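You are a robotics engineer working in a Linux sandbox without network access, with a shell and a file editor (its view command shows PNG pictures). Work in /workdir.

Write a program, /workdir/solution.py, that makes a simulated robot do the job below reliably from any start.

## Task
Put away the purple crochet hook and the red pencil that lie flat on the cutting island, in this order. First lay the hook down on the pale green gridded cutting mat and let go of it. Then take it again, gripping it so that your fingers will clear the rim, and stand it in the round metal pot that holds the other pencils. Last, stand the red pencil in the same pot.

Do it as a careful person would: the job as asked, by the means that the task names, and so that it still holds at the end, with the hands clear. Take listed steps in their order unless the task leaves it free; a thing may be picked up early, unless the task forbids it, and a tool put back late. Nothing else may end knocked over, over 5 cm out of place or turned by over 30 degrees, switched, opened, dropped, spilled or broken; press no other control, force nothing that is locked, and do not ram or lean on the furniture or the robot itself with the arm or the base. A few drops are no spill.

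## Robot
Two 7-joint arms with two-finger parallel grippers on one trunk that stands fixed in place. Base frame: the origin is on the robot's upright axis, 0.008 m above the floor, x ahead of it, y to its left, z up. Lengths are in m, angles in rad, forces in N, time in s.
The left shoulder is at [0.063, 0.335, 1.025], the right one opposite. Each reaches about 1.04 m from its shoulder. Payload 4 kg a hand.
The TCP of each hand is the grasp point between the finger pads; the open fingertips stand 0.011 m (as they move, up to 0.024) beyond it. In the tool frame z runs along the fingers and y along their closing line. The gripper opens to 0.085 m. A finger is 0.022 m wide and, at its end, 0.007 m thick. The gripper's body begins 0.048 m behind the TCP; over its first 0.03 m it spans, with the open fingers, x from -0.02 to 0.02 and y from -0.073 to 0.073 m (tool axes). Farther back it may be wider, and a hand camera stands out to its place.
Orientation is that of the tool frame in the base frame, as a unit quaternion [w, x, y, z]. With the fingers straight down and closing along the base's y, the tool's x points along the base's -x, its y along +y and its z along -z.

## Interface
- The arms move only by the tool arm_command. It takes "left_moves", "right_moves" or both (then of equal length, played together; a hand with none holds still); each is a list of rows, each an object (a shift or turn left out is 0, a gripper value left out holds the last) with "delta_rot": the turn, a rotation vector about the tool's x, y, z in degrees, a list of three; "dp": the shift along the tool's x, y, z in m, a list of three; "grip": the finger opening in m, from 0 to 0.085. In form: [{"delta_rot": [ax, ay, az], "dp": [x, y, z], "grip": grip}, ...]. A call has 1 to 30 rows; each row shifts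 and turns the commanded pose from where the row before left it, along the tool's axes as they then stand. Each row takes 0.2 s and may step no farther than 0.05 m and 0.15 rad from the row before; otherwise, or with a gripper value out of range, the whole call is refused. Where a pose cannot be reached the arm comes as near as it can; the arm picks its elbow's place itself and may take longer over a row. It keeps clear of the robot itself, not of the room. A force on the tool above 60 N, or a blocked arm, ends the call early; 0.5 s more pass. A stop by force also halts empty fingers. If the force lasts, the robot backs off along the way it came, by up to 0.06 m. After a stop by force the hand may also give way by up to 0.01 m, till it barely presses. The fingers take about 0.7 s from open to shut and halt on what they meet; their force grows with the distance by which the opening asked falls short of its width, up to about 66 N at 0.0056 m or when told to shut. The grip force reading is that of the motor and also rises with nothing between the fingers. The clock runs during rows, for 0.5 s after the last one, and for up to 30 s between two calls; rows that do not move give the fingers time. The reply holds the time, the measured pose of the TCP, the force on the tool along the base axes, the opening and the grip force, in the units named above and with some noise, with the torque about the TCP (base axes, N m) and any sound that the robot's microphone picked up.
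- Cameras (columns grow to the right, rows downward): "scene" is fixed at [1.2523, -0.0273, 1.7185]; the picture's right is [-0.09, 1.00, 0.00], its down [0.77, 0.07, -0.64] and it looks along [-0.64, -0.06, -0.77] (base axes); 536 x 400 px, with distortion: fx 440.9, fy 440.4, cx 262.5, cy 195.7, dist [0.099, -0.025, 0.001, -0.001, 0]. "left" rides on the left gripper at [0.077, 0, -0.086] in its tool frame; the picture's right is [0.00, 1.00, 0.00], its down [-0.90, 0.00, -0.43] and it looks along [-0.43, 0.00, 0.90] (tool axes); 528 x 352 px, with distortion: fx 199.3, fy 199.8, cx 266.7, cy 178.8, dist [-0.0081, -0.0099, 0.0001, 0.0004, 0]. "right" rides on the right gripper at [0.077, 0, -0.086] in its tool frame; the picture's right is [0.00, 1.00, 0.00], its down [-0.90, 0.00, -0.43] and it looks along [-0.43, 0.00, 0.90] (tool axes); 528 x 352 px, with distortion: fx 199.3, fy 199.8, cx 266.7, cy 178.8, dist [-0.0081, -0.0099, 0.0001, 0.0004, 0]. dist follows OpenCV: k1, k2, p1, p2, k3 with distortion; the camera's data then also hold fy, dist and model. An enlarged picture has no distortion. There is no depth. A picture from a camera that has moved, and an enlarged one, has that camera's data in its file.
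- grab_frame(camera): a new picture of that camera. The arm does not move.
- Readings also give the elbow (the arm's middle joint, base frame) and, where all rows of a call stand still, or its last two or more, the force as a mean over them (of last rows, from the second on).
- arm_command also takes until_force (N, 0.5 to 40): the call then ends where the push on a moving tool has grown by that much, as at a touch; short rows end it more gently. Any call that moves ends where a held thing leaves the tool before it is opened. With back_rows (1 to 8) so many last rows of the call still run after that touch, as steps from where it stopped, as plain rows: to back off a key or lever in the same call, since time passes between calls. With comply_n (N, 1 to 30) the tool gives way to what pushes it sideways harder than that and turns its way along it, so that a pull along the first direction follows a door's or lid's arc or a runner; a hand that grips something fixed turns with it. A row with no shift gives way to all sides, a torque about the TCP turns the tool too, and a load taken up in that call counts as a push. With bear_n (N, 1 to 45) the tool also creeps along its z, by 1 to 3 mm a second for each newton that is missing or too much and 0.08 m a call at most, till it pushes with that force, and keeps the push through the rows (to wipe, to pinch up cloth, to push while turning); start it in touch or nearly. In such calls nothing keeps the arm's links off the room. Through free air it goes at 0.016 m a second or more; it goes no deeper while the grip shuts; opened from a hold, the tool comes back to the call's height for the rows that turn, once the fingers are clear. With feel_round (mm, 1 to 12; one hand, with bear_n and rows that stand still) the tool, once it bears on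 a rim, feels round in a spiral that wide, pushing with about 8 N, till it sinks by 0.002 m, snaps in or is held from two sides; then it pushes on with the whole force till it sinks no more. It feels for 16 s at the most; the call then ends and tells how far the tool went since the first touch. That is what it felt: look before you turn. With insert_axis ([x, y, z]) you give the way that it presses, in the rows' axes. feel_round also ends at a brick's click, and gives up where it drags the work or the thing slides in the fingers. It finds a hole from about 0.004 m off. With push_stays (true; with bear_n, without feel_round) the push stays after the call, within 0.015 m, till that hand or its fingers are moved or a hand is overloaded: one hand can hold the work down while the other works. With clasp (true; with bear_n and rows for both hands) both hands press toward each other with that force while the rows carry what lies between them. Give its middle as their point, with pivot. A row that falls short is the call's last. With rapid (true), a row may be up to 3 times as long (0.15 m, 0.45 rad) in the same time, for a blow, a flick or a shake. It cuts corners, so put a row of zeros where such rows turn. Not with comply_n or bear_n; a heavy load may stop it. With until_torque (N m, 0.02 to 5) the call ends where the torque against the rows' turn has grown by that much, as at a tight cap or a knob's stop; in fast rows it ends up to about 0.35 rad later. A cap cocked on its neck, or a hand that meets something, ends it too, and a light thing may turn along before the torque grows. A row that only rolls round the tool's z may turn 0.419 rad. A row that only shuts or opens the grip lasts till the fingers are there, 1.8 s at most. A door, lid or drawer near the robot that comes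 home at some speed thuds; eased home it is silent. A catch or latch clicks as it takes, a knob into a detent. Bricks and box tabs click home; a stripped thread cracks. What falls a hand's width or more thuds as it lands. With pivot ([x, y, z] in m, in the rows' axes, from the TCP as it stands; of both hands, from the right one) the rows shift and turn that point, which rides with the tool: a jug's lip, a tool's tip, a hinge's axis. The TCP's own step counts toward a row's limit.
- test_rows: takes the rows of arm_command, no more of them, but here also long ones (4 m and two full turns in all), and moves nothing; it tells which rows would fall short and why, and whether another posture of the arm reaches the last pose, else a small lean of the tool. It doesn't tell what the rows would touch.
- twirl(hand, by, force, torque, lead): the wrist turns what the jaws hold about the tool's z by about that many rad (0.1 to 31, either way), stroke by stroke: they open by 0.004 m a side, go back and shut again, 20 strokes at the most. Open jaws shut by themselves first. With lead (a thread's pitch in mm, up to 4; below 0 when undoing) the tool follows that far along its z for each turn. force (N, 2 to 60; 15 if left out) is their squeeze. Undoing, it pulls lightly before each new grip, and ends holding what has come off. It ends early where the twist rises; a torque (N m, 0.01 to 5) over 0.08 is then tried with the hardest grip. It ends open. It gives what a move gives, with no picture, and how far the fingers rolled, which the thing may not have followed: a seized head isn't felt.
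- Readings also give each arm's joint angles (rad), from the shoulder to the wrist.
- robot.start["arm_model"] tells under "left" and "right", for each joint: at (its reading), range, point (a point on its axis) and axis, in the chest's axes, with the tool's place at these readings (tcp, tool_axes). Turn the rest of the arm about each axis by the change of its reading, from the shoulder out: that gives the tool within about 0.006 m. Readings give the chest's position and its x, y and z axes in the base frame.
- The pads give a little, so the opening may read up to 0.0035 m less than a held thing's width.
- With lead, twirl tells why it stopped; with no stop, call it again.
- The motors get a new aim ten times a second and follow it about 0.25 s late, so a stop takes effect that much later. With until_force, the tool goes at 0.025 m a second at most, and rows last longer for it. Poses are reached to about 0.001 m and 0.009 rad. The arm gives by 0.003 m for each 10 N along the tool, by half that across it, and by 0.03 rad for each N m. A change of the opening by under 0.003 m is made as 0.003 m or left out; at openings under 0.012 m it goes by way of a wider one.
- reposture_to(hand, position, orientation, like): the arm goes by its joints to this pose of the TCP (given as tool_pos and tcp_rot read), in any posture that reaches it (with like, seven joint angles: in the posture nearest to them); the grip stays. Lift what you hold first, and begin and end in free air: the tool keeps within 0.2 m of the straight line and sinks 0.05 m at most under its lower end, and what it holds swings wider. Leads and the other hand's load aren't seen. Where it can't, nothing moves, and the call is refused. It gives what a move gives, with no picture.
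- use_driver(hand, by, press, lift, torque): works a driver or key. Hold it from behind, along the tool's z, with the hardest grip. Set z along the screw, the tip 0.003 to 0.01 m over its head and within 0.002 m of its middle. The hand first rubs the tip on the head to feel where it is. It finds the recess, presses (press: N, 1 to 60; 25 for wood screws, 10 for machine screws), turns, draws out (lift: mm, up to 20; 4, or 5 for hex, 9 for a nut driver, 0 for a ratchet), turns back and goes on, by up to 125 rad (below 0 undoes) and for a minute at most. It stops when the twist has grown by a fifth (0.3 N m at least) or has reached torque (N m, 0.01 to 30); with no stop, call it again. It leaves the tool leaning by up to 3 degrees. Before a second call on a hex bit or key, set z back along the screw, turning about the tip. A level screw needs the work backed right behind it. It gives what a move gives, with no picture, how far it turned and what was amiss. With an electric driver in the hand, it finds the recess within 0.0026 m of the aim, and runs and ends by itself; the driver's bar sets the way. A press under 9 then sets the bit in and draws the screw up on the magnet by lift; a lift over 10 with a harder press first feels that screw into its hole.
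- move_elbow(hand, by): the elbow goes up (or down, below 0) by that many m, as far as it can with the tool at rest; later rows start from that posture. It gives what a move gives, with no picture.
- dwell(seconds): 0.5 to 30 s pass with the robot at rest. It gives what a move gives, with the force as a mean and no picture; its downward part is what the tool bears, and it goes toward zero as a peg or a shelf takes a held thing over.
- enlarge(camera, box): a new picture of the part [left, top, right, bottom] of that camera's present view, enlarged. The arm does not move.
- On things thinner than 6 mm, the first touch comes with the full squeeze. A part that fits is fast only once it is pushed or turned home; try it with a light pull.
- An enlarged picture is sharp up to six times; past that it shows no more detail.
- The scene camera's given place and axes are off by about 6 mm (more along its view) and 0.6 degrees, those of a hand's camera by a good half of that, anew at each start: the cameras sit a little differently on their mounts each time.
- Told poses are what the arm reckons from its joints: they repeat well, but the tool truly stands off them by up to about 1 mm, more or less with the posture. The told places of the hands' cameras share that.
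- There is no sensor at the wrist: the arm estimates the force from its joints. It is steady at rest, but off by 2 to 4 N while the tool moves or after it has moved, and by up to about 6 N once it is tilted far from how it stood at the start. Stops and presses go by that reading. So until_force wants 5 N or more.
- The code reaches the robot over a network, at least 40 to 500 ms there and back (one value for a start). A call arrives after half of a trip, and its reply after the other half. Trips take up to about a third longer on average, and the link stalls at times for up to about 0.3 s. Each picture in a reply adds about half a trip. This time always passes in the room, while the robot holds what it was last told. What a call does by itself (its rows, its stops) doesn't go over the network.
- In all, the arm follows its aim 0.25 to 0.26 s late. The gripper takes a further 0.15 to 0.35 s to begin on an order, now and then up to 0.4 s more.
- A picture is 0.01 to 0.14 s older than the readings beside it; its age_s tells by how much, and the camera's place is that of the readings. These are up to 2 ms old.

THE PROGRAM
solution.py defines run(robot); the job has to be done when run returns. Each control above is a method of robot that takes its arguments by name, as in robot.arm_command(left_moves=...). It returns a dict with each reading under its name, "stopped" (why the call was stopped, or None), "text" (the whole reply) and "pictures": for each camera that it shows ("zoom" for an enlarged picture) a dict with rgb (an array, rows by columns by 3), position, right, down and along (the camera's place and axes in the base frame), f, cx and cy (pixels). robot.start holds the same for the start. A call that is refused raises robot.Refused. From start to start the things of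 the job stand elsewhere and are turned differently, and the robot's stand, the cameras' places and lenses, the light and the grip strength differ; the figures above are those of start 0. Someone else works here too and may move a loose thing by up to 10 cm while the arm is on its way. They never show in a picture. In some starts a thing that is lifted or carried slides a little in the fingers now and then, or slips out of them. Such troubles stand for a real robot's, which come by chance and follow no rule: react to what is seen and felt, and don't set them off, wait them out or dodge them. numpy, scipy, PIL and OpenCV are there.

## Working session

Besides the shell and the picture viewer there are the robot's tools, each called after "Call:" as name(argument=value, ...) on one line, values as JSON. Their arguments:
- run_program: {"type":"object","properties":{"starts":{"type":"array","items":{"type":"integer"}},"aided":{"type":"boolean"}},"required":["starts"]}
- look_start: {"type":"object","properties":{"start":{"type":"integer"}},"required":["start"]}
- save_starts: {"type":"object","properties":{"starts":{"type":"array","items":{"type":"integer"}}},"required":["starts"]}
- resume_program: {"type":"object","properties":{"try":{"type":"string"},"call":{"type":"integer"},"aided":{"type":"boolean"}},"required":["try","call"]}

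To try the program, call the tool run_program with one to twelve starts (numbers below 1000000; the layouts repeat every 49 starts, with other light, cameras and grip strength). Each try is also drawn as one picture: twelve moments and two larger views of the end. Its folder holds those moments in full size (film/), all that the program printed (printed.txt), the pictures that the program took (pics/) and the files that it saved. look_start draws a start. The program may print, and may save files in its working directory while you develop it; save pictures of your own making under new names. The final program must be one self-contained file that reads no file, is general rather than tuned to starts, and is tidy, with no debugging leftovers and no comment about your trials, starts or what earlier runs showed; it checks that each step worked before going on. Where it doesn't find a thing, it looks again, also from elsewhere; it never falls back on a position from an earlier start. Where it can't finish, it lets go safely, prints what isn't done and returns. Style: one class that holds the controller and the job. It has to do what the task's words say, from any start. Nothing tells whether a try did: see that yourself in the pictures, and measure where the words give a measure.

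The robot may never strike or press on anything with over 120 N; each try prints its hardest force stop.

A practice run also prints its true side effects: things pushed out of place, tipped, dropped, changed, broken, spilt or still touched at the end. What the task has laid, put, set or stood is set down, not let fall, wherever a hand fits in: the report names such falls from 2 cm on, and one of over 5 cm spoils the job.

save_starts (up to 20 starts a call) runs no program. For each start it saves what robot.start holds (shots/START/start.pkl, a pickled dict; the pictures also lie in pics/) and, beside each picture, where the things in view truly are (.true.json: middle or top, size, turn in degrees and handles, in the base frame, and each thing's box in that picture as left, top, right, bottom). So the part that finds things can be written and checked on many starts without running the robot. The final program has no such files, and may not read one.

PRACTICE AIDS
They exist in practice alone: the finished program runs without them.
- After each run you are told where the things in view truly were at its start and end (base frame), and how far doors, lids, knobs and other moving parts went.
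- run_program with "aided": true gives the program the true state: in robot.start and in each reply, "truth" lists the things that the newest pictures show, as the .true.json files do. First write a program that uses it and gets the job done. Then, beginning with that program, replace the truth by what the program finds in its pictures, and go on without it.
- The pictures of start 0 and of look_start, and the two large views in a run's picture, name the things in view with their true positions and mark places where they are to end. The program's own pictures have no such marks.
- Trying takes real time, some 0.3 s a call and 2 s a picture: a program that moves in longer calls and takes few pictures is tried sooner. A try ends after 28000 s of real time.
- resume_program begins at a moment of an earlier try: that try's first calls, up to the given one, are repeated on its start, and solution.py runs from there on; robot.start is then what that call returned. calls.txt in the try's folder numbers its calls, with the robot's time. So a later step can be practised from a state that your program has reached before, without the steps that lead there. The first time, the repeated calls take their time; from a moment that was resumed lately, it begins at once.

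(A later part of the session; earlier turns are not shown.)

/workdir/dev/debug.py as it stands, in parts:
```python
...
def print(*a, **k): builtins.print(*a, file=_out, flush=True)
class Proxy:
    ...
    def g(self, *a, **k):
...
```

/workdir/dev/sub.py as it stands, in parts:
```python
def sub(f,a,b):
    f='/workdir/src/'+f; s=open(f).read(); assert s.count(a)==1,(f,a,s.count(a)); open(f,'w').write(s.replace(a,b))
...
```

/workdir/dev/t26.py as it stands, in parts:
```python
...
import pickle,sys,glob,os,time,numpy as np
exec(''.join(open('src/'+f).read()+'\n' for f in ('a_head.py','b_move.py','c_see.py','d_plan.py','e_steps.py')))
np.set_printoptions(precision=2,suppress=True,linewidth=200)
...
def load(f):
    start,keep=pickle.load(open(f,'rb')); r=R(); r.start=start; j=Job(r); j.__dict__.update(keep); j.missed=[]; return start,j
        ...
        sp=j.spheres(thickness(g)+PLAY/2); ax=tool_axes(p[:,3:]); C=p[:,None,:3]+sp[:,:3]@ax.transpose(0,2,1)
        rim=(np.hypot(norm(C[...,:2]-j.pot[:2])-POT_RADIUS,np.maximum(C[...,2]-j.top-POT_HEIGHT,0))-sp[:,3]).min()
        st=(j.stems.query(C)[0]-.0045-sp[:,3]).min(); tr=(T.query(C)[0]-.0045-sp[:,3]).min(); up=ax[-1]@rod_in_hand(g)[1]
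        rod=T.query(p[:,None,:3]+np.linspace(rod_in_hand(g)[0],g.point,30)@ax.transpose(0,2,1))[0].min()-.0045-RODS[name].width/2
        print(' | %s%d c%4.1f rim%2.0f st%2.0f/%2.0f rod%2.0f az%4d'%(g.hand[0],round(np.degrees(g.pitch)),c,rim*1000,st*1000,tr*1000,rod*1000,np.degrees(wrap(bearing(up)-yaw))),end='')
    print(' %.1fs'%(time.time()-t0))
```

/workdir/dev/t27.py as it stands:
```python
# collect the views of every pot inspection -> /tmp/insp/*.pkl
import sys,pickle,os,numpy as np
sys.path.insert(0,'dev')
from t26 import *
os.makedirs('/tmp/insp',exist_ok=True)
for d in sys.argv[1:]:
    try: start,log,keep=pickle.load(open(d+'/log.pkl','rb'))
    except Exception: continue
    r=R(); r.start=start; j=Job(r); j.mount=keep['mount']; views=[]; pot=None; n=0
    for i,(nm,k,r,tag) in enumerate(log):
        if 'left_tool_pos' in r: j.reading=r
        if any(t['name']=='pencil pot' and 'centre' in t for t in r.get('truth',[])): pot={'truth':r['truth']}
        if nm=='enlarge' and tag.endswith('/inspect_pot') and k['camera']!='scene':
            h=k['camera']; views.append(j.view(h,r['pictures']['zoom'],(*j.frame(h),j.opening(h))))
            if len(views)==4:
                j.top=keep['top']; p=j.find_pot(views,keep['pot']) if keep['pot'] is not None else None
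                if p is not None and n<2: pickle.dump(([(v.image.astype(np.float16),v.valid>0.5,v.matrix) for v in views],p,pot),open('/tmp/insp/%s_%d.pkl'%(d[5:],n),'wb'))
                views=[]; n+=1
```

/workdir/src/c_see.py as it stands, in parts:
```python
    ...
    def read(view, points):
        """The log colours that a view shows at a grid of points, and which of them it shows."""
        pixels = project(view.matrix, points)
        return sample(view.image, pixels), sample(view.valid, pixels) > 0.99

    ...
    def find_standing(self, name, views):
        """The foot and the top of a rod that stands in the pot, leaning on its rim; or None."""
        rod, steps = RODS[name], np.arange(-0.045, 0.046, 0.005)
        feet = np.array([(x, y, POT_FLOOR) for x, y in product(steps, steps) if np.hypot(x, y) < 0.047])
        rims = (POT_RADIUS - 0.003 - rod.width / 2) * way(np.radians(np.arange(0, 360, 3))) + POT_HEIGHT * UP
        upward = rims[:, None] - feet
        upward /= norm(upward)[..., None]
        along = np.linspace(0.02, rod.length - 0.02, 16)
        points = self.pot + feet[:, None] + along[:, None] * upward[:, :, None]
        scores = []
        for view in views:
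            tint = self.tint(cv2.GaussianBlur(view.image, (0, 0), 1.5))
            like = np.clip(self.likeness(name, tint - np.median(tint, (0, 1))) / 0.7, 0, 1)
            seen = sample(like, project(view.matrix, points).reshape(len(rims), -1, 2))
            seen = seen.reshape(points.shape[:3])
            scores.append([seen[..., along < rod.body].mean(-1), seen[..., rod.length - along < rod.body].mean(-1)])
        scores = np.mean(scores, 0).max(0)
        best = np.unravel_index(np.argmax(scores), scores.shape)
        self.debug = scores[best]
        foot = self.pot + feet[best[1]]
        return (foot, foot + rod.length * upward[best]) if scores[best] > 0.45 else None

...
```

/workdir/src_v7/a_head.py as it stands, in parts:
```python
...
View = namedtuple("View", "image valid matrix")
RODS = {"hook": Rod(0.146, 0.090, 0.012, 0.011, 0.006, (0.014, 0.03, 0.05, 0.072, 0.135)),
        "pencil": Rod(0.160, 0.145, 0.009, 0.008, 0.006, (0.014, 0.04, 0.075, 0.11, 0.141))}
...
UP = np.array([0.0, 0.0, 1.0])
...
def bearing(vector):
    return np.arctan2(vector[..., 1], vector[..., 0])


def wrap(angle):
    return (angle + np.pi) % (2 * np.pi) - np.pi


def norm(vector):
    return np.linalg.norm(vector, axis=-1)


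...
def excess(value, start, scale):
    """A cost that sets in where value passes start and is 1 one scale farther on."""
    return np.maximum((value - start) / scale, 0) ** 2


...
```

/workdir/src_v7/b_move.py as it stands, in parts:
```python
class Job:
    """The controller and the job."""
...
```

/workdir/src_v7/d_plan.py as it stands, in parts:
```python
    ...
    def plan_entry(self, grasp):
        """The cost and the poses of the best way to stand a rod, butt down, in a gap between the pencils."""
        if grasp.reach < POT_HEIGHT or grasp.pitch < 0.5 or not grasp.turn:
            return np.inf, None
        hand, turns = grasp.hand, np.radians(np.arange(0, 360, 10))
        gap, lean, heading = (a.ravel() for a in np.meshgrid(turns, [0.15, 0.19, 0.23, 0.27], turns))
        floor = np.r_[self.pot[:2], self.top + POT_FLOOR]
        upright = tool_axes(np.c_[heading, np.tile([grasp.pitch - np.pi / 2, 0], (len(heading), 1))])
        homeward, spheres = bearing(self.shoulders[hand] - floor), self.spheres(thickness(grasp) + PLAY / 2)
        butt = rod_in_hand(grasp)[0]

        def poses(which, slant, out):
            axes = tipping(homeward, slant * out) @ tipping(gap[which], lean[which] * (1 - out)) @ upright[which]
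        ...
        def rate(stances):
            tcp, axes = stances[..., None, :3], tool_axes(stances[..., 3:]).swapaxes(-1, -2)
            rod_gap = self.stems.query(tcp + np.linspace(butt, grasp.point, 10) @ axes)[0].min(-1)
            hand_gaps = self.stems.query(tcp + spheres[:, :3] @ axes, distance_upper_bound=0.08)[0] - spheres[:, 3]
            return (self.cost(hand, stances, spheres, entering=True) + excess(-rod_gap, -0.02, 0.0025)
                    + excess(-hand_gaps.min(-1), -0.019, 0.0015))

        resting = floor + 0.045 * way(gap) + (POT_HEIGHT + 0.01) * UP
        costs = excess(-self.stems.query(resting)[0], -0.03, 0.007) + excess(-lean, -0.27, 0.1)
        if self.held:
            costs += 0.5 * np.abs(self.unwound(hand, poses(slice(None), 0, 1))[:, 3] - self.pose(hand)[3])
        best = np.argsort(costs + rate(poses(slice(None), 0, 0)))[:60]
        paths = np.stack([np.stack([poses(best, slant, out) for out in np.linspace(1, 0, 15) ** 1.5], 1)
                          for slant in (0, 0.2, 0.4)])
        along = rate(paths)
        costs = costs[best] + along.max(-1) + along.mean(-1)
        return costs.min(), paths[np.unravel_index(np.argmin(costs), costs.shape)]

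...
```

```bash
cd /workdir; ls runs/032_start109 runs/032_start109/film; ls runs/032_start109/pics | tail -32 | tr '\n' ' '
```

```text
runs/032_start109:
calls.txt
dbg.txt
film
film.png
log.pkl
pics
printed.txt
solution.py

runs/032_start109/film:
00_0s.png
01_18s.png
02_62s.png
03_77s.png
04_96s.png
05_117s.png
06_140s.png
07_168s.png
08_205s.png
09_231s.png
10_276s.png
11_318s.png
123_zoom.json 123_zoom.png 126_zoom.json 126_zoom.png 128_zoom.json 128_zoom.png 130_zoom.json 130_zoom.png 135_zoom.json 135_zoom.png 150_zoom.json 150_zoom.png 154_zoom.json 154_zoom.png 169_zoom.json 169_zoom.png 173_zoom.json 173_zoom.png 184_zoom.json 184_zoom.png 185_zoom.json 185_zoom.png 192_zoom.json 192_zoom.png 197_zoom.json 197_zoom.png 199_zoom.json 199_zoom.png 201_zoom.json 201_zoom.png 204_zoom.json 204_zoom.png 
```

```bash
cd /workdir; export OMP_NUM_THREADS=1; python3 dev/t27.py runs/032_start1*; cat > dev/t32.py <<'EOF'
import sys,pickle,glob,time,numpy as np
sys.path.insert(0,'dev')
from t26 import *
for f in sorted(glob.glob('/tmp/insp/*_1.pkl')):
    views,p,truth=pickle.load(open(f,'rb')); views=[View(a.astype(np.float32),b.astype(np.float32),m) for a,b,m in views]
    j=Job.__new__(Job); j.pot=p; j.top=p[2]
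    t0=time.time(); r=j.find_standing('hook',views); t0=time.time()-t0
    h=[t for t in truth['truth'] if t['name']=='crochet hook']
    if not h or not r: print(f[10:-4],'none',r is not None,round(float(j.debug),2)); continue
    h=h[0]; c=np.array(h['centre']); u=(r[1]-r[0])/.146
    print(f[10:-4],'%.2f'%j.debug,'centre err',((r[0]+r[1])/2-c)*1000//1,'true c',((c-p)*1000).round(),'tilt',h['tilt'],'span %.3f'%(h['foot_top_z'][1]-h['foot_top_z'][0]),'lean %.0f'%np.degrees(np.arccos(u[2])),'%.1fs'%t0)
EOF
python3 dev/t32.py; python3 - <<'EOF'
import cv2,numpy as np
ims=[cv2.imread('/workdir/runs/032_start109/pics/%d_zoom.png'%k) for k in (123,126,128,130)]
ims=[cv2.resize(i,(480,320)) for i in ims]
cv2.imwrite('/workdir/view/a.png',np.vstack([np.hstack(ims[:2]),np.hstack(ims[2:])]))
EOF
```

```text
021_start18_1 1.00 centre err [ 5. -1. -3.] true c [-13.  27.  76.] tilt 107 span 0.143 lean 18 0.1s
021_start21_1 1.00 centre err [-1.  2. -3.] true c [-20. -23.  76.] tilt 90 span 0.143 lean 17 0.1s
021_start22_1 1.00 centre err [-4. -2. -2.] true c [ -6. -29.  76.] tilt 106 span 0.144 lean 14 0.1s
021_start29_1 1.00 centre err [-5.  0. -1.] true c [-16. -25.  75.] tilt 108 span 0.143 lean 14 0.1s
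021_start51_1 1.00 centre err [ 2.  1. -2.] true c [-16.  27.  76.] tilt 90 span 0.143 lean 15 0.1s
021_start68_1 1.00 centre err [ 1.  3. -3.] true c [-18. -28.  75.] tilt 73 span 0.143 lean 18 0.1s
021_start71_1 1.00 centre err [ 0. -3. -4.] true c [  7. -23.  77.] tilt 78 span 0.146 lean 19 0.1s
022_start120_1 0.57 centre err [  8. -10.  -5.] true c [  5. -14.  78.] tilt 90 span 0.147 lean 19 0.1s
022_start49_1 1.00 centre err [-1.  2. -1.] true c [-17.  24.  75.] tilt 107 span 0.143 lean 14 0.1s
022_start50_1 0.93 centre err [ 0. -6. -5.] true c [-14. -17.  77.] tilt 80 span 0.146 lean 19 0.1s
022_start52_1 1.00 centre err [-2.  0. -1.] true c [ -6. -15.  70.] tilt 60 span 0.131 lean 28 0.1s
022_start53_1 1.00 centre err [ 5.  0. -3.] true c [-19.  25.  76.] tilt 106 span 0.143 lean 17 0.1s
022_start54_1 1.00 centre err [-2. -4. -2.] true c [17. -4. 71.] tilt 61 span 0.132 lean 27 0.1s
022_start55_1 1.00 centre err [ 3. -4. -3.] true c [ 18. -18.  77.] tilt 81 span 0.146 lean 16 0.1s
022_start56_1 1.00 centre err [-3. -1. -2.] true c [ 12. -29.  75.] tilt 73 span 0.143 lean 15 0.1s
022_start57_1 0.97 centre err [-1. -4.  1.] true c [-13. -18.  71.] tilt 79 span 0.145 lean 20 0.1s
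022_start58_1 1.00 centre err [ 3.  0. -3.] true c [-18.  22.  75.] tilt 107 span 0.143 lean 19 0.1s
022_start59_1 1.00 centre err [-3.  1. -2.] true c [ -1. -33.  76.] tilt 74 span 0.143 lean 15 0.1s
022_start71_1 1.00 centre err [ 0. -4. -4.] true c [  7. -23.  76.] tilt 78 span 0.145 lean 18 0.1s
026_start120_1 1.00 centre err [-1. -6. -1.] true c [  6. -31.  77.] tilt 80 span 0.146 lean 10 0.1s
026_start53_1 1.00 centre err [ 5. -1. -2.] true c [-19.  29.  76.] tilt 90 span 0.145 lean 15 0.1s
026_start54_1 1.00 centre err [ 2. -4. -1.] true c [ 4.  2. 66.] tilt 53 span 0.122 lean 34 0.1s
026_start57_1 1.00 centre err [-2.  3. -4.] true c [-21. -24.  77.] tilt 78 span 0.145 lean 16 0.1s
026_start60_1 0.97 centre err [-4. -3. -3.] true c [-20. -16.  77.] tilt 82 span 0.146 lean 16 0.1s
026_start61_1 0.94 centre err [-4. -2. -3.] true c [-19. -17.  76.] tilt 82 span 0.146 lean 17 0.1s
026_start62_1 1.00 centre err [-2. -2. -3.] true c [-13. -23.  77.] tilt 90 span 0.146 lean 17 0.1s
026_start63_1 1.00 centre err [-1. -2. -1.] true c [ 21. -24.  76.] tilt 76 span 0.144 lean 13 0.1s
026_start64_1 1.00 centre err [-4. -1. -1.] true c [-14. -29.  76.] tilt 104 span 0.145 lean 12 0.1s
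026_start65_1 1.00 centre err [-5. -1. -2.] true c [ 33. -13.  76.] tilt 76 span 0.145 lean 15 0.1s
026_start68_1 1.00 centre err [-1.  2. -2.] true c [-20. -29.  76.] tilt 77 span 0.144 lean 13 0.1s
026_start71_1 1.00 centre err [-4.  0. -4.] true c [  6. -33.  78.] tilt 80 span 0.147 lean 15 0.1s
029_start61_1 0.63 centre err [-3. -5. -6.] true c [-10. -15.  77.] tilt 90 span 0.146 lean 22 0.1s
029_start66_1 1.00 centre err [ 1. -3. -1.] true c [ 27. -16.  76.] tilt 72 span 0.142 lean 13 0.1s
029_start67_1 1.00 centre err [ 3. -3. -3.] true c [-10.  30.  76.] tilt 106 span 0.143 lean 18 0.1s
029_start69_1 1.00 centre err [ 1.  0. -2.] true c [-13.  26.  75.] tilt 106 span 0.144 lean 18 0.1s
029_start70_1 1.00 centre err [-1.  1. -1.] true c [-23. -18.  74.] tilt 73 span 0.143 lean 17 0.1s
029_start72_1 1.00 centre err [-4.  0. -2.] true c [ 20. -25.  76.] tilt 73 span 0.143 lean 16 0.1s
029_start73_1 1.00 centre err [ 2.  1. -3.] true c [-15.  24.  76.] tilt 106 span 0.143 lean 17 0.1s
029_start74_1 1.00 centre err [-1.  2. -2.] true c [-14. -19.  72.] tilt 65 span 0.137 lean 23 0.1s
029_start75_1 1.00 centre err [ 0.  3. -2.] true c [-18.  23.  76.] tilt 106 span 0.143 lean 14 0.1s
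029_start76_1 1.00 centre err [-1. -4. -2.] true c [ 28. -11.  76.] tilt 73 span 0.143 lean 15 0.1s
029_start77_1 1.00 centre err [ 3.  0. -2.] true c [-16.  25.  75.] tilt 106 span 0.143 lean 17 0.1s
029_start78_1 1.00 centre err [ 4. -3. -2.] true c [-12.  32.  76.] tilt 90 span 0.144 lean 16 0.1s
031_start105_1 1.00 centre err [-3. -1. -2.] true c [ 11. -29.  76.] tilt 90 span 0.144 lean 15 0.1s
031_start108_1 1.00 centre err [ 2. -6. -3.] true c [11. 30. 76.] tilt 74 span 0.143 lean 19 0.1s
031_start109_1 1.00 centre err [ 2. -3. -5.] true c [-16. -19.  77.] tilt 77 span 0.145 lean 20 0.1s
031_start98_1 1.00 centre err [ 2. -1. -3.] true c [-15.  26.  76.] tilt 106 span 0.143 lean 17 0.1s
032_start108_1 1.00 centre err [ 2. -1. -2.] true c [-22.  21.  75.] tilt 107 span 0.143 lean 18 0.1s
032_start109_1 0.57 centre err [ 1. -3. -9.] true c [-11. -11.  77.] tilt 90 span 0.146 lean 28 0.1s
032_start110_1 1.00 centre err [ 1. -3. -2.] true c [24. 21. 76.] tilt 73 span 0.142 lean 14 0.1s
032_start111_1 1.00 centre err [ 6.  0. -3.] true c [-19.  24.  76.] tilt 107 span 0.143 lean 18 0.1s
032_start112_1 1.00 centre err [ 0. -3. -1.] true c [ 20. -23.  76.] tilt 73 span 0.143 lean 13 0.1s
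032_start113_1 1.00 centre err [ 2.  2. -2.] true c [-21.  23.  76.] tilt 106 span 0.144 lean 14 0.1s
032_start114_1 1.00 centre err [-1.  2. -2.] true c [-25. -16.  76.] tilt 90 span 0.144 lean 17 0.1s
032_start115_1 1.00 centre err [-3.  1. -3.] true c [-23. -15.  76.] tilt 104 span 0.144 lean 17 0.1s
032_start116_1 1.00 centre err [ 2.  0. -3.] true c [-15.  25.  76.] tilt 107 span 0.143 lean 17 0.1s
032_start117_1 1.00 centre err [-1. -1. -1.] true c [-14. -29.  76.] tilt 73 span 0.143 lean 14 0.1s
032_start118_1 1.00 centre err [ 3. -1. -2.] true c [-16.  26.  76.] tilt 106 span 0.144 lean 17 0.1s
```

View /workdir/view/a.png

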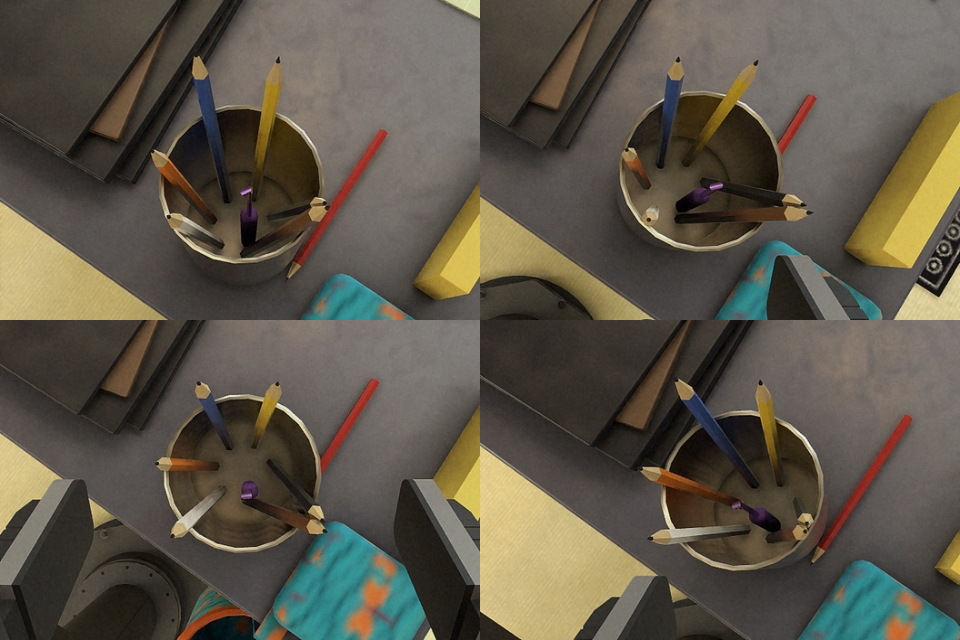

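```bash
cd /workdir; export OMP_NUM_THREADS=1; python3 - <<'EOF'
import sys; sys.path.insert(0,'dev')
from sub import *
sub('c_see.py','"""The foot and the top of a rod that stands in the pot, leaning on its rim; or None."""','"""The foot and the top of a rod that stands in the pot, upright or leaning on its rim; or None."""')
sub('c_see.py','upward = rims[:, None] - feet\n','upward = np.vstack([rims[:, None] - feet, np.tile(UP, (1, len(feet), 1))])\n')
sub('c_see.py','reshape(len(rims), -1, 2))\n            seen = seen.reshape(points.shape[:3])','reshape(len(upward), -1, 2)).reshape(points.shape[:3])')
sub('d_plan.py','''excess(-lean, -0.27, 0.1)
''','''excess(-lean, -0.27, 0.1)
        costs += excess(rod.width / rod.body - lean, -0.08, 0.02)
''')
sub('d_plan.py','hand, turns = grasp.hand, np.radians(np.arange(0, 360, 10))','hand, rod, turns = grasp.hand, RODS[grasp.name], np.radians(np.arange(0, 360, 10))')
sub('d_plan.py','''"""The cost and the poses of the best way to stand a rod, butt down, in a gap between the pencils."""''','''"""The cost and the poses of the best way to stand a rod, butt down, in the pot,
        leaning so that it comes to rest on the rim in a gap between the pencils."""''')
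EOF
python3 dev/t32.py | grep -E "120_1|61_1|109_1|57_1|60_1"; cp /tmp/o2 /tmp/o2_old; N=2 python3 dev/t26.py /tmp/snap/*_hook.pkl > /tmp/o2; diff <(cut -c1-55 /tmp/o2_old) <(cut -c1-55 /tmp/o2) -y -W 120
```

```text
022_start120_1 0.97 centre err [ 0. -1. -1.] true c [  5. -14.  78.] tilt 90 span 0.147 lean nan 0.1s
022_start57_1 0.97 centre err [-1. -4.  1.] true c [-13. -18.  71.] tilt 79 span 0.145 lean 20 0.1s
026_start120_1 1.00 centre err [-1. -6. -1.] true c [  6. -31.  77.] tilt 80 span 0.146 lean 10 0.1s
026_start57_1 1.00 centre err [-2.  3. -4.] true c [-21. -24.  77.] tilt 78 span 0.145 lean 16 0.1s
026_start60_1 0.97 centre err [-4. -3. -3.] true c [-20. -16.  77.] tilt 82 span 0.146 lean 16 0.1s
026_start61_1 0.94 centre err [-4. -2. -3.] true c [-19. -17.  76.] tilt 82 span 0.146 lean 17 0.1s
029_start61_1 0.93 centre err [0. 0. 0.] true c [-10. -15.  77.] tilt 90 span 0.146 lean nan 0.1s
031_start109_1 1.00 centre err [ 2. -3. -5.] true c [-16. -19.  77.] tilt 77 span 0.145 lean 20 0.1s
032_start109_1 0.96 centre err [6. 1. 0.] true c [-11. -11.  77.] tilt 90 span 0.146 lean nan 0.1s
026 120_hook   12 | r60 c26.7 rim 6 st 8/ 8 rod 3 az -5	   |	026 120_hook   12 | r60 c28.1 rim 6 st 8/ 8 rod 3 az -5
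026 53_hook    12 | l60 c24.1 rim 5 st11/11 rod 5 az -5	   |	026 53_hook    12 | l60 c25.5 rim 5 st11/11 rod 5 az -5
026 54_hook    12 | l60 c12.8 rim25 st11/ 9 rod 2 az -4	   |	026 54_hook    12 | l60 c17.5 rim 6 st12/12 rod 2 az -5
026 57_hook    11 | l60 c15.4 rim25 st10/12 rod 4 az -5	   |	026 57_hook    11 | l60 c20.0 rim 6 st10/12 rod 3 az -5
026 60_hook    11 | r50 c25.0 rim25 st 8/ 8 rod 5 az  7	   |	026 60_hook    11 | r60 c27.2 rim 3 st11/14 rod 4 az  7
026 61_hook    11 | l50 c17.0 rim 8 st11/11 rod 4 az -5	   |	026 61_hook    11 | l60 c22.1 rim 5 st11/13 rod 3 az -5
026 62_hook    13 | l60 c15.2 rim 9 st11/12 rod 2 az -5	   |	026 62_hook    13 | l60 c19.5 rim 6 st12/12 rod 2 az -5
026 63_hook    12 | l50 c25.0 rim23 st 8/10 rod 3 az -4	   |	026 63_hook    12 | l50 c35.0 rim23 st 8/10 rod 3 az -4
026 64_hook    12 | l60 c18.9 rim10 st10/11 rod 3 az -5	   |	026 64_hook    12 | l60 c21.0 rim 6 st12/13 rod 2 az -5
026 65_hook    12 | r50 c21.4 rim25 st 9/ 7 rod 7 az  7	   |	026 65_hook    12 | l60 c25.7 rim 4 st10/11 rod 5 az -5
026 68_hook    12 | r60 c20.3 rim25 st 9/10 rod 4 az -4	   |	026 68_hook    12 | l60 c22.8 rim 5 st11/ 6 rod 5 az  5
026 71_hook    12 | r60 c33.4 rim24 st 8/ 4 rod 4 az -3	   |	026 71_hook    12 | r60 c39.6 rim 3 st 8/ 9 rod 3 az -5
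029 61_hook    11 | l50 c17.0 rim 8 st11/11 rod 4 az -5	   |	029 61_hook    11 | l60 c22.1 rim 5 st11/12 rod 3 az -5
029 66_hook    11 | r60 c22.1 rim 3 st14/10 rod 6 az  6		029 66_hook    11 | r60 c22.1 rim 3 st14/10 rod 6 az  6
029 67_hook    12 | l60 c17.9 rim10 st10/10 rod 5 az -5	   |	029 67_hook    12 | l60 c20.1 rim 6 st12/12 rod 4 az -5
029 69_hook    12 | l60 c21.5 rim 5 st12/14 rod 2 az -5	   |	029 69_hook    12 | l60 c22.9 rim 5 st12/14 rod 2 az -5
029 70_hook    11 | l60 c12.3 rim25 st11/11 rod 3 az -4	   |	029 70_hook    11 | r60 c18.3 rim13 st13/10 rod 1 az -2
029 72_hook    12 | l60 c19.6 rim 6 st12/14 rod 3 az -5	   |	029 72_hook    12 | l60 c20.9 rim 6 st12/14 rod 3 az -5
029 73_hook    12 | l60 c18.3 rim 9 st11/12 rod 2 az -5	   |	029 73_hook    12 | l60 c21.4 rim 5 st13/15 rod 2 az -5
029 74_hook    12 | r40 c25.8 rim18 st 8/ 9 rod 6 az  5	   |	029 74_hook    12 | r40 c27.2 rim18 st 8/ 9 rod 6 az  5
029 75_hook    13 | l60 c24.3 rim 5 st10/13 rod 3 az -5	   |	029 75_hook    13 | l60 c25.7 rim 5 st10/13 rod 3 az -5
029 76_hook    11 | r50 c15.6 rim23 st 9/ 7 rod 5 az  5	   |	029 76_hook    11 | l60 c21.8 rim 5 st10/11 rod 4 az -5
029 77_hook    11 | l50 c17.1 rim 9 st11/ 9 rod 3 az -5	   |	029 77_hook    11 | l60 c19.3 rim 6 st12/11 rod 2 az -5
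029 78_hook    12 | l60 c20.8 rim 4 st13/12 rod 6 az -6	   |	029 78_hook    12 | l60 c22.2 rim 4 st13/12 rod 6 az -6
031 105_hook   12 | l50 c18.7 rim23 st 9/ 9 rod 4 az -5	   |	031 105_hook   12 | l50 c28.8 rim23 st 9/ 9 rod 4 az -5
031 108_hook   11 | l50 c20.5 rim 5 st 9/11 rod 4 az  5	   |	031 108_hook   11 | l50 c21.9 rim 5 st 9/11 rod 4 az  5
031 109_hook   12 | l60 c26.2 rim25 st 9/12 rod 6 az -4	   |	031 109_hook   12 | r60 c28.9 rim 3 st13/16 rod 6 az -6
031 98_hook    12 | l60 c14.6 rim10 st12/11 rod 4 az -5	   |	031 98_hook    12 | l60 c18.4 rim 6 st14/13 rod 3 az -5/workdir/dev/t32.py:11: RuntimeWarning: invalid value encountered in arccos
  print(f[10:-4],'%.2f'%j.debug,'centre err',((r[0]+r[1])/2-c)*1000//1,'true c',((c-p)*1000).round(),'tilt',h['tilt'],'span %.3f'%(h['foot_top_z'][1]-h['foot_top_z'][0]),'lean %.0f'%np.degrees(np.arccos(u[2])),'%.1fs'%t0)
```

```bash
cd /workdir; export OMP_NUM_THREADS=1; python3 - <<'EOF'
s=open('dev/t26.py').read()
s=s.replace("-sp[:,3]).min()\n        st=","-sp[:,3]); k=np.unravel_index(rim.argmin(),rim.shape); rim=rim.min()\n        st=")
s=s.replace("np.degrees(wrap(bearing(up)-yaw))),end='')","np.degrees(wrap(bearing(up)-yaw))),end='')\n        if os.environ.get('V'): print(' lean %.2f'%np.arccos(up[2]),k[0],(sp[k[1]]*1000).round(),'r %.0f h %.0f'%(1000*norm(C[k][:2]-j.pot[:2]),1000*(C[k][2]-j.top)),end='')")
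open('dev/t26.py','w').write(s)
EOF
V=1 N=1 python3 dev/t26.py /tmp/snap/026*_hook.pkl /tmp/snap/031*_pencil.pkl
```

```text
026 120_hook   12 | r60 c28.1 rim 6 st 8/ 8 rod 3 az -52 lean 0.19 14 [ 7. 10. 20.  4.] r 47 h 129 1.6s
026 53_hook    12 | l60 c25.5 rim 5 st11/11 rod 5 az -52 lean 0.19 14 [  7. -10.  20.   4.] r 48 h 128 1.7s
026 54_hook    12 | l60 c17.5 rim 6 st12/12 rod 2 az -54 lean 0.19 14 [  7. -10.  20.   4.] r 47 h 129 1.8s
026 57_hook    11 | l60 c20.0 rim 6 st10/12 rod 3 az -55 lean 0.19 14 [ 7. 10. 20.  4.] r 47 h 129 1.8s
026 60_hook    11 | r60 c27.2 rim 3 st11/14 rod 4 az  73 lean 0.27 14 [  7. -10.  20.   4.] r 59 h 124 1.8s
026 61_hook    11 | l60 c22.1 rim 5 st11/13 rod 3 az -56 lean 0.19 14 [ 7. 10. 20.  4.] r 48 h 128 1.8s
026 62_hook    13 | l60 c19.5 rim 6 st12/12 rod 2 az -58 lean 0.19 14 [  7. -10.  20.   4.] r 47 h 129 1.9s
026 63_hook    12 | l50 c35.0 rim23 st 8/10 rod 3 az -49 lean 0.15 14 [-7. 10. 20.  4.] r 31 h 138 1.8s
026 64_hook    12 | l60 c21.0 rim 6 st12/13 rod 2 az -55 lean 0.19 14 [  7. -10.  20.   4.] r 47 h 129 1.8s
026 65_hook    12 | l60 c25.7 rim 4 st10/11 rod 5 az -58 lean 0.19 14 [ 7. 10. 20.  4.] r 48 h 128 1.8s
026 68_hook    12 | l60 c22.8 rim 5 st11/ 6 rod 5 az  52 lean 0.19 14 [ 7. 10. 20.  4.] r 48 h 128 1.9s
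026 71_hook    12 | r60 c39.6 rim 3 st 8/ 9 rod 3 az -52 lean 0.27 14 [ 7. 10. 20.  4.] r 51 h 127 1.7s
031 105_pencil 27 | l60 c20.1 rim 8 st 9/12 rod 3 az  45 lean 0.27 14 [  7. -12.  20.   4.] r 54 h 133 2.9s
031 108_pencil 24 | l60 c 7.4 rim 8 st14/16 rod 6 az  65 lean 0.27 14 [ 7. 12. 20.  4.] r 54 h 133 2.3s
031 109_pencil 25 | r50 c42.9 rim29 st 7/ 6 rod 5 az-176 lean 0.15 14 [-7. 12. 20.  4.] r 29 h 144 2.5s
031 98_pencil  24 | l60 c16.8 rim 8 st14/16 rod 4 az  65 lean 0.27 14 [ 7. 12. 20.  4.] r 54 h 133 2.2s
```

```bash
cd /workdir; export OMP_NUM_THREADS=1; cat > dev/rim.py <<'EOF'
import pickle,sys,os,numpy as np
from scipy.spatial.transform import Rotation as Ro
for d in sys.argv[1:]:
    if not os.path.exists(d+'/log.pkl'): continue
    try: start,log,keep=pickle.load(open(d+'/log.pkl','rb'))
    except Exception: continue
    o=''; g=None
    for i,(n,k,r,tag) in enumerate(log,1):
        for t in r.get('truth',[]):
            if t['name']=='pencil pot' and 'centre' in t: c=np.array(t['centre'])
        if 'job' in r: g=r['job'][0]
        if tag=='/stand/touch' and (i==len(log) or log[i][3]!=tag):
            h=g[0]; q=r[h+'_tcp_rot']; A=Ro.from_quat(np.r_[q[1:],q[0]]).as_matrix(); w=r[h+'_grip_width']/2
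            P=np.array([(x,s*(w+y),z) for x in np.linspace(-.011,.011,12) for s in(-1,1) for y in(0,.0035,.007) for z in np.linspace(0,.024,7)])@A.T+r[h+'_tool_pos']
            rr=np.linalg.norm(P[:,:2]-c[:2],axis=1); z=P[:,2]-c[2]-.06
            gap=np.hypot(np.maximum(np.abs(rr-.0505)-.0015,0),np.maximum(z,0)).min()
            o+=' | %s p%.0f gap %4.1f low %4.1f'%(g[1][0],np.degrees(g[5]),gap*1e3,z.min()*1e3)
    print(d[5:].ljust(13),o)
EOF
python3 dev/rim.py runs/029_* runs/031_* runs/032_*; sed -n 118,137p src/b_move.py
```

```text
029_start61    | h p60 gap 23.8 low 11.8 | p p40 gap 22.9 low  5.8
029_start66    | h p50 gap 22.7 low  4.9 | p p30 gap  6.6 low  2.8
029_start67    | h p60 gap  7.6 low  3.5 | p p50 gap  8.1 low  4.5
029_start69    | h p60 gap  8.1 low  7.5 | p p50 gap  9.5 low  5.9
029_start70    | h p60 gap 24.1 low 12.1 | p p40 gap 25.0 low  7.5
029_start72    | h p60 gap 24.1 low  9.8 | p p60 gap  6.4 low  5.8
029_start73    | h p60 gap  5.2 low  3.8 | p p50 gap  8.4 low  6.1
029_start74    | h p60 gap 20.9 low  7.3 | p p50 gap 24.0 low  7.5
029_start75    | h p60 gap  7.9 low  5.2 | p p40 gap  6.3 low  2.6
029_start76    | h p50 gap 22.0 low  5.5 | p p60 gap 13.1 low  8.4
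029_start77    | h p60 gap  6.5 low  4.5 | p p40 gap  5.5 low  2.4
029_start78    | h p60 gap 13.3 low  6.4 | p p50 gap  6.9 low  3.0
031_start105   | h p50 gap 22.0 low  6.4 | p p50 gap 23.9 low  8.0
031_start108   | h p60 gap 16.5 low  7.5 | p p40 gap 24.3 low  6.7
031_start109   | h p50 gap 18.8 low  4.6 | p p30 gap 15.7 low  2.4
031_start98    | h p60 gap  7.6 low  4.7 | p p40 gap  7.0 low  4.4
032_start108   | h p60 gap  4.6 low  4.4 | p p60 gap  7.3 low  4.0
032_start109   | h p60 gap 24.7 low 10.4 | p p60 gap  4.1 low  3.4
032_start110   | h p60 gap 23.7 low  8.3 | p p50 gap  1.2 low -1.0
032_start111   | h p60 gap  8.6 low  5.7 | p p60 gap  2.7 low -0.4
032_start112   | h p60 gap 19.0 low  6.1 | p p60 gap 21.7 low 10.3
032_start113   | h p60 gap  1.8 low  1.7 | p p60 gap  5.0 low  0.8
032_start114   | h p50 gap  6.6 low  1.9 | p p60 gap  7.9 low  5.6
032_start115   | h p60 gap  3.5 low  3.5
032_start116   | h p60 gap  6.7 low  4.3 | p p60 gap  4.8 low  1.9
032_start117   | h p50 gap 22.6 low  3.8 | p p60 gap  5.6 low  1.0
032_start118   | h p60 gap  6.6 low  4.1 | p p60 gap  4.3 low  1.5
032_start98    | h p50 gap  8.6 low  4.2 | p p60 gap  5.4 low  2.6
            self.debug = verdict
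        self.missed.append((hand, goal))
        raise Trouble(f"the {hand} arm has no way to its goal")

    def grip(self, hand, opening):
        if abs(opening - self.opening(hand)) > 0.002:
            self.reading = self.robot.arm_command(**{hand + "_moves": [{"grip": float(opening)}]})

    def touch(self, hand, height, beyond):
        """Lower a hand gently to a height or somewhat beyond. Returns whether it met something.
        The force reading is rough, so a stop that comes early is put to the test once more."""
        goal = raised(self.pose(hand), height - beyond - self.pose(hand)[2])
        for _ in range(2):
            stopped = self.follow({hand: goal}, 0.0015, until_force=6)
            if stopped and "force" not in stopped:
                raise Trouble(stopped)
            if self.pose(hand)[2] < height + 0.004:
                break
        return bool(stopped) or self.pose(hand)[2] > goal[2] + 0.0025
```

```bash
cd /workdir; python3 - <<'EOF'
import glob,re,numpy as np,collections
D=collections.defaultdict(list)
for f in sorted(glob.glob('runs/02[2-9]_*/dbg.txt')+glob.glob('runs/03*/dbg.txt')):
    L=open(f).read().splitlines(); g=None; c=None
    for i,l in enumerate(L):
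        m=re.search(r'choose_grasp (\w+) \w+ reach (\S+) turn (\S+) pitch (\S+)',l)
        if m: g=m.groups(); c=None
        m=re.search(r'confirm .* err al (\S+)',l)
        if m and c is None: c=float(m.group(1))
        if 'measure_hold' in l and 'check_hold' in L[i+1] and 'al ' in L[i+1]:
            m=re.search(r'w(\S+) centre err al (\S+)',L[i+1]); D[(g[0],g[1],g[3])].append((float(m.group(2)),c if c is not None else np.nan,float(m.group(1))*1000))
for k in sorted(D):
    a=np.array(D[k]); print(k,len(a),'al %.1f sd %.1f [%.1f %.1f] confirm %.1f sd %.1f'%(np.median(a[:,0]),a[:,0].std(),a[:,0].min(),a[:,0].max(),np.nanmean(a[:,1]),np.nanstd(a[:,1])),'w',a[:,2].min(),a[:,2].max())
EOF
```

```text
('hook', '0.135', '40') 6 al -0.1 sd 0.7 [-0.9 1.0] confirm -0.2 sd 0.8 w 5.8999999999999995 6.1000000000000005
('hook', '0.135', '50') 15 al 1.4 sd 1.4 [-2.2 3.1] confirm -1.0 sd 1.7 w 4.8 6.1000000000000005
('hook', '0.135', '60') 34 al 0.4 sd 1.4 [-2.7 3.4] confirm -1.3 sd 1.3 w 5.8999999999999995 6.1000000000000005
('pencil', '0.141', '30') 4 al 2.4 sd 0.6 [2.1 3.6] confirm -3.0 sd 0.2 w 8.0 8.0
('pencil', '0.141', '40') 16 al 2.8 sd 52.9 [-215.5 4.4] confirm -2.2 sd 1.9 w 8.7 9.299999999999999
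('pencil', '0.141', '50') 16 al 3.9 sd 52.3 [-212.1 6.3] confirm -4.0 sd 1.3 w 7.6 9.0
('pencil', '0.141', '60') 33 al 4.2 sd 1.7 [0.7 8.8] confirm -4.0 sd 1.1 w 7.6 9.0
```

```bash
cd /workdir; cat dev/skid.py | head -40; python3 dev/skid.py runs/026_* runs/029_* runs/031_* runs/032_* | cut -c1-150
```

```text
import pickle,numpy as np,glob,sys,os
for d in sys.argv[1:]:
    if not os.path.exists(d+'/log.pkl'): continue
    start,log,keep=pickle.load(open(d+'/log.pkl','rb'))
    pot=None
    for i,(n,k,r,tag) in enumerate(log):
        for t in r.get('truth',[]):
            if t['name']=='pencil pot' and 'centre' in t: pot=np.array(t['centre'])
        if tag=='/stand/touch' and i+1<len(log) and log[i+1][3]!=tag:
            h=min(('left','right'),key=lambda h:r[h+'_tool_pos'][2]); name='pencil' if r[h+'_grip_width']>.007 else 'crochet hook'
            o=[];last=None;tcp=np.array(r[h+'_tool_pos'])
            white=[np.array(t['centre']) for l in log[:40] for t in l[2].get('truth',[]) if t['name']=='pencil' and abs(t['size'][2]-.16)<.001 and t['tilt']<20][-1]
            for m in range(i,min(i+18,len(log))):
                c=[t for t in log[m][2].get('truth',[]) if t['name']==name and (name!='pencil' or abs(t['size'][2]-.16)<.001 and np.linalg.norm(t['centre']-white)>.006)]
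                if c and 'clock' in log[m][2]:
                    t=c[0]; e=(t['centre']-pot)*1000; span=t['foot_top_z'][1]-t['foot_top_z'][0]
                    s='%s(%.0f,%.0f)r%.0f f%.0f t%d s%.0f'%('H' if log[m][2][h+'_grip_width']<.012 else '',e[0],e[1],np.hypot(*e[:2]),1000*(t['foot_top_z'][0]-pot[2]+.056),t['tilt'],1000*span)
                    if s!=last: o.append(s)
                    last=s
            print(d[5:],name[0],' > '.join(o))
026_start120 c H(4,-31)r31 f0 t79 s146 > H(4,-31)r31 f3 t79 s146 > (4,-32)r32 f0 t80 s146
026_start120 p H(18,17)r25 f0 t8 s160 > H(17,17)r24 f2 t9 s160 > (25,22)r33 f0 t14 s158
026_start53 c H(-10,29)r31 f-0 t85 s147 > H(-10,29)r31 f2 t85 s146 > (-15,26)r30 f-0 t90 s146 > (-18,29)r34 f-0 t90 s145
026_start53 p H(-17,-29)r34 f-0 t12 s158 > (-17,-30)r34 f-0 t13 s158
026_start54 c H(19,-17)r25 f-0 t82 s146 > H(19,-16)r25 f2 t82 s146 > (3,0)r3 f-0 t53 s123 > (3,0)r3 f-0 t53 s122
026_start54 p H(-25,-23)r34 f-1 t13 s159 > (-25,-23)r34 f-1 t13 s159
026_start57 c H(-18,-25)r31 f0 t80 s146 > H(-18,-24)r30 f2 t80 s145 > (-21,-25)r33 f0 t78 s145
026_start57 p H(22,-15)r27 f0 t8 s160 > (34,-9)r35 f-1 t15 s158
026_start60 c H(-20,-17)r26 f0 t82 s146 > H(-20,-17)r26 f2 t82 s146 > (-21,-18)r28 f0 t82 s146
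026_start60 p H(21,-20)r29 f0 t11 s159 > H(21,-21)r30 f0 t11 s159 > H(21,-21)r30 f1 t11 s159 > (27,-20)r34 f0 t14 s158
026_start61 c H(-20,-18)r27 f0 t82 s146 > H(-20,-17)r26 f2 t82 s146 > (-20,-18)r27 f0 t82 s146
026_start62 c H(-15,-21)r26 f0 t90 s147 > H(-15,-20)r25 f2 t90 s146 > (-15,-22)r27 f0 t90 s146
026_start62 p H(-23,25)r34 f0 t13 s158 > (-23,25)r34 f0 t13 s158
026_start63 c H(20,-18)r27 f-0 t82 s146 > (22,-25)r33 f-0 t76 s144
026_start63 p H(23,24)r33 f1 t13 s158 > (23,25)r34 f-1 t14 s158 > (-4,31)r31 f-1 t18 s156
026_start64 c H(-12,-24)r27 f0 t98 s146 > (-16,-31)r35 f1 t105 s144 > (-15,-31)r34 f0 t104 s145
026_start64 p H(-27,20)r34 f0 t12 s159 > (-27,21)r34 f0 t13 s158
026_start65 c H(23,-11)r25 f0 t82 s147 > H(23,-11)r25 f3 t82 s146 > (31,-13)r34 f0 t76 s145
026_start65 p H(-28,-20)r34 f0 t13 s158 > (-26,-22)r34 f0 t13 s158
026_start68 c H(-16,-20)r26 f0 t84 s146 > H(-16,-19)r25 f2 t84 s147 > (-19,-28)r34 f0 t77 s144
026_start68 p H(-11,29)r31 f0 t11 s159 > (-11,32)r34 f0 t13 s158
026_start71 c H(4,-32)r32 f0 t80 s147 > H(4,-32)r32 f2 t80 s146 > (4,-33)r33 f0 t80 s147
026_start71 p H(-23,24)r33 f0 t12 s158 > (-24,26)r35 f0 t14 s158
029_start61 c H(-15,-20)r25 f0 t85 s146 > H(-15,-20)r25 f2 t85 s146 > (-15,-20)r25 f0 t86 s146 > (-11,-16)r19 f0 t90 s146
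029_start61 p H(16,-16)r23 f-1 t9 s160 > (19,-26)r32 f-1 t17 s157
029_start66 c H(13,-10)r16 f0 t81 s146 > H(13,-10)r16 f2 t81 s146 > (25,-15)r29 f0 t72 s142
029_start66 p H(-17,-11)r20 f0 t8 s159 > H(-17,-11)r20 f2 t8 s159 > (-24,-20)r31 f0 t16 s156 > (-25,-20)r32 f0 t16 s156
029_start67 c H(-6,19)r20 f0 t99 s146 > H(-6,19)r20 f2 t99 s146 > (-10,30)r32 f0 t106 s143
029_start67 p H(-12,-16)r20 f0 t8 s160 > (-21,-23)r31 f0 t16 s156
029_start69 c H(-9,19)r21 f-0 t99 s146 > (-14,28)r31 f-0 t106 s144
029_start69 p H(-11,-16)r19 f-0 t8 s160 > (-19,-24)r31 f-0 t16 s157
029_start70 c H(-13,-15)r20 f0 t81 s146 > H(-12,-14)r18 f2 t81 s146 > H(-13,-15)r20 f2 t81 s146 > (-24,-19)r31 f0 t73 s143
029_start70 p H(18,-7)r19 f0 t10 s159 > (30,-7)r31 f0 t19 s154
029_start72 c H(12,-13)r18 f-0 t82 s146 > H(13,-13)r18 f2 t82 s146 > (21,-23)r31 f-0 t73 s143
029_start72 p H(-11,18)r21 f-1 t7 s161 > (-20,25)r32 f-1 t15 s158 > (-26,19)r32 f-1 t17 s156
029_start73 c H(-11,19)r22 f0 t99 s146 > H(-11,19)r22 f2 t99 s146 > (-16,27)r31 f0 t106 s143
029_start73 p H(-16,-16)r23 f0 t8 s159 > (-22,-24)r33 f0 t15 s156
029_start74 c H(-14,-15)r21 f0 t82 s146 > H(-13,-16)r21 f2 t82 s146 > (-14,-18)r23 f0 t65 s137
029_start74 p H(18,-9)r20 f0 t9 s160 > (31,-10)r33 f0 t17 s155
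029_start75 c H(-12,16)r20 f0 t98 s146 > H(-13,16)r21 f2 t98 s146 > (-19,24)r31 f0 t106 s143
029_start75 p H(-10,-19)r21 f0 t9 s160 > (-11,-30)r32 f0 t16 s156 > (-12,-30)r32 f0 t16 s156
029_start76 c H(16,-7)r17 f0 t82 s147 > H(17,-7)r18 f2 t82 s147 > (28,-11)r30 f0 t73 s143
029_start76 p H(-7,-21)r22 f0 t11 s159 > (-8,-26)r27 f0 t15 s157 > (-17,-26)r31 f0 t18 s155
029_start77 c H(-12,18)r22 f0 t98 s146 > H(-12,18)r22 f1 t98 s147 > (-18,25)r31 f0 t106 s143
029_start77 p H(-12,-19)r22 f0 t9 s159 > (-13,-30)r33 f0 t16 s156
029_start78 c H(-3,24)r24 f0 t85 s146 > H(-3,24)r24 f0 t85 s147 > H(-3,22)r22 f0 t85 s147 > (-7,23)r24 f0 t89 s146 > (-11,31)r33 f0 t90 s144
029_start78 p H(-10,-17)r20 f0 t9 s160 > (-17,-26)r31 f0 t17 s155
031_start105 c H(9,-17)r19 f-0 t92 s147 > H(9,-17)r19 f3 t92 s146 > (11,-29)r31 f-0 t90 s144
031_start105 p H(11,19)r22 f1 t10 s159 > (14,30)r33 f-0 t17 s156
031_start108 c H(-1,23)r23 f0 t81 s146 > H(0,22)r22 f2 t81 s146 > H(-1,23)r23 f2 t81 s147 > (12,29)r31 f0 t74 s143
031_start108 p H(-3,-20)r20 f0 t9 s159 > H(-3,-21)r21 f0 t9 s159 > H(-3,-20)r20 f0 t9 s159 > (-2,-31)r31 f0 t18 s154
031_start109 c H(-11,-17)r20 f0 t79 s146 > H(-11,-17)r20 f2 t79 s146 > (-14,-19)r24 f0 t77 s145
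031_start109 p H(-1,21)r21 f0 t9 s160 > (7,35)r36 f0 t16 s157
031_start98 c H(-10,16)r19 f0 t99 s146 > H(-10,16)r19 f2 t99 s146 > (-16,26)r31 f0 t106 s143
031_start98 p H(-12,-20)r23 f0 t9 s159 > (-16,-28)r32 f-1 t16 s158
032_start108 c H(-18,14)r23 f0 t101 s145 > H(-18,14)r23 f2 t101 s145 > (-23,20)r30 f0 t107 s143
032_start108 p H(-2,-32)r32 f-1 t15 s158 > H(-2,-31)r31 f1 t15 s158 > (-2,-34)r34 f-1 t15 s158 > (-6,-33)r34 f-1 t14 s158
032_start109 c H(-15,-15)r21 f0 t85 s147 > H(-14,-15)r21 f2 t85 s147 > (-12,-14)r18 f0 t87 s147 > (-9,-11)r14 f0 t90 s146
032_start109 p H(-28,-4)r28 f1 t18 s156 > (-30,-3)r30 f0 t18 s155
032_start110 c H(12,12)r17 f0 t82 s146 > H(12,12)r17 f2 t82 s146 > (22,20)r30 f0 t73 s142
032_start110 p H(27,-12)r30 f-1 t15 s158 > H(27,-12)r30 f1 t15 s158 > (30,-13)r33 f-1 t15 s158 > (27,-19)r33 f-1 t14 s158
032_start111 c H(-7,17)r18 f0 t99 s147 > H(-7,17)r18 f2 t99 s147 > (-17,25)r30 f0 t107 s143
032_start111 p H(-19,-24)r31 f2 t16 s156 > (-23,-23)r33 f0 t15 s158 > (-22,-24)r33 f0 t15 s158
032_start112 c H(16,-15)r22 f-0 t82 s146 > (21,-22)r30 f-0 t73 s143
032_start112 p H(19,12)r22 f-0 t9 s160 > (13,16)r21 f-0 t29 s144
032_start113 c H(-13,18)r22 f0 t101 s146 > (-21,23)r31 f0 t106 s144
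032_start113 p H(-11,-30)r32 f0 t15 s157 > (-9,-32)r33 f0 t16 s157 > (-13,-30)r33 f0 t15 s157
032_start114 c H(-15,-14)r21 f0 t88 s147 > H(-15,-14)r21 f3 t88 s146 > (-25,-16)r30 f0 t90 s144
032_start114 p H(28,-9)r29 f7 t15 s157 > H(28,-9)r29 f9 t15 s157 > (33,-13)r35 f0 t14 s158 > (29,-18)r34 f0 t13 s158
032_start115 c H(-21,-13)r25 f0 t101 s146 > H(-21,-13)r25 f2 t101 s146 > (-22,-16)r27 f0 t103 s145 > (-24,-16)r29 f0 t104 s144
032_start116 c H(-9,17)r19 f0 t100 s146 > H(-9,17)r19 f3 t100 s145 > (-16,26)r31 f0 t107 s143
032_start116 p H(-10,-28)r30 f0 t14 s157 > (-12,-30)r32 f0 t17 s156 > (-17,-27)r32 f0 t16 s157
032_start117 c H(-8,-16)r18 f0 t82 s146 > H(-8,-15)r17 f1 t82 s146 > (-13,-28)r31 f0 t73 s143
032_start117 p H(-8,30)r31 f0 t15 s156 > (-8,31)r32 f0 t16 s156
032_start118 c H(-12,16)r20 f-0 t99 s147 > H(-12,16)r20 f2 t99 s147 > (-16,27)r31 f-0 t106 s144 > (-16,26)r31 f-0 t106 s144
032_start118 p H(-9,-28)r29 f1 t16 s157 > (-9,-31)r32 f-0 t17 s156 > (-14,-28)r31 f-0 t16 s157
032_start98 c H(-13,15)r20 f0 t98 s146 > H(-13,15)r20 f2 t98 s146 > (-20,22)r30 f0 t107 s143
032_start98 p H(-17,-25)r30 f0 t17 s155 > (-15,-24)r28 f0 t19 s154
```

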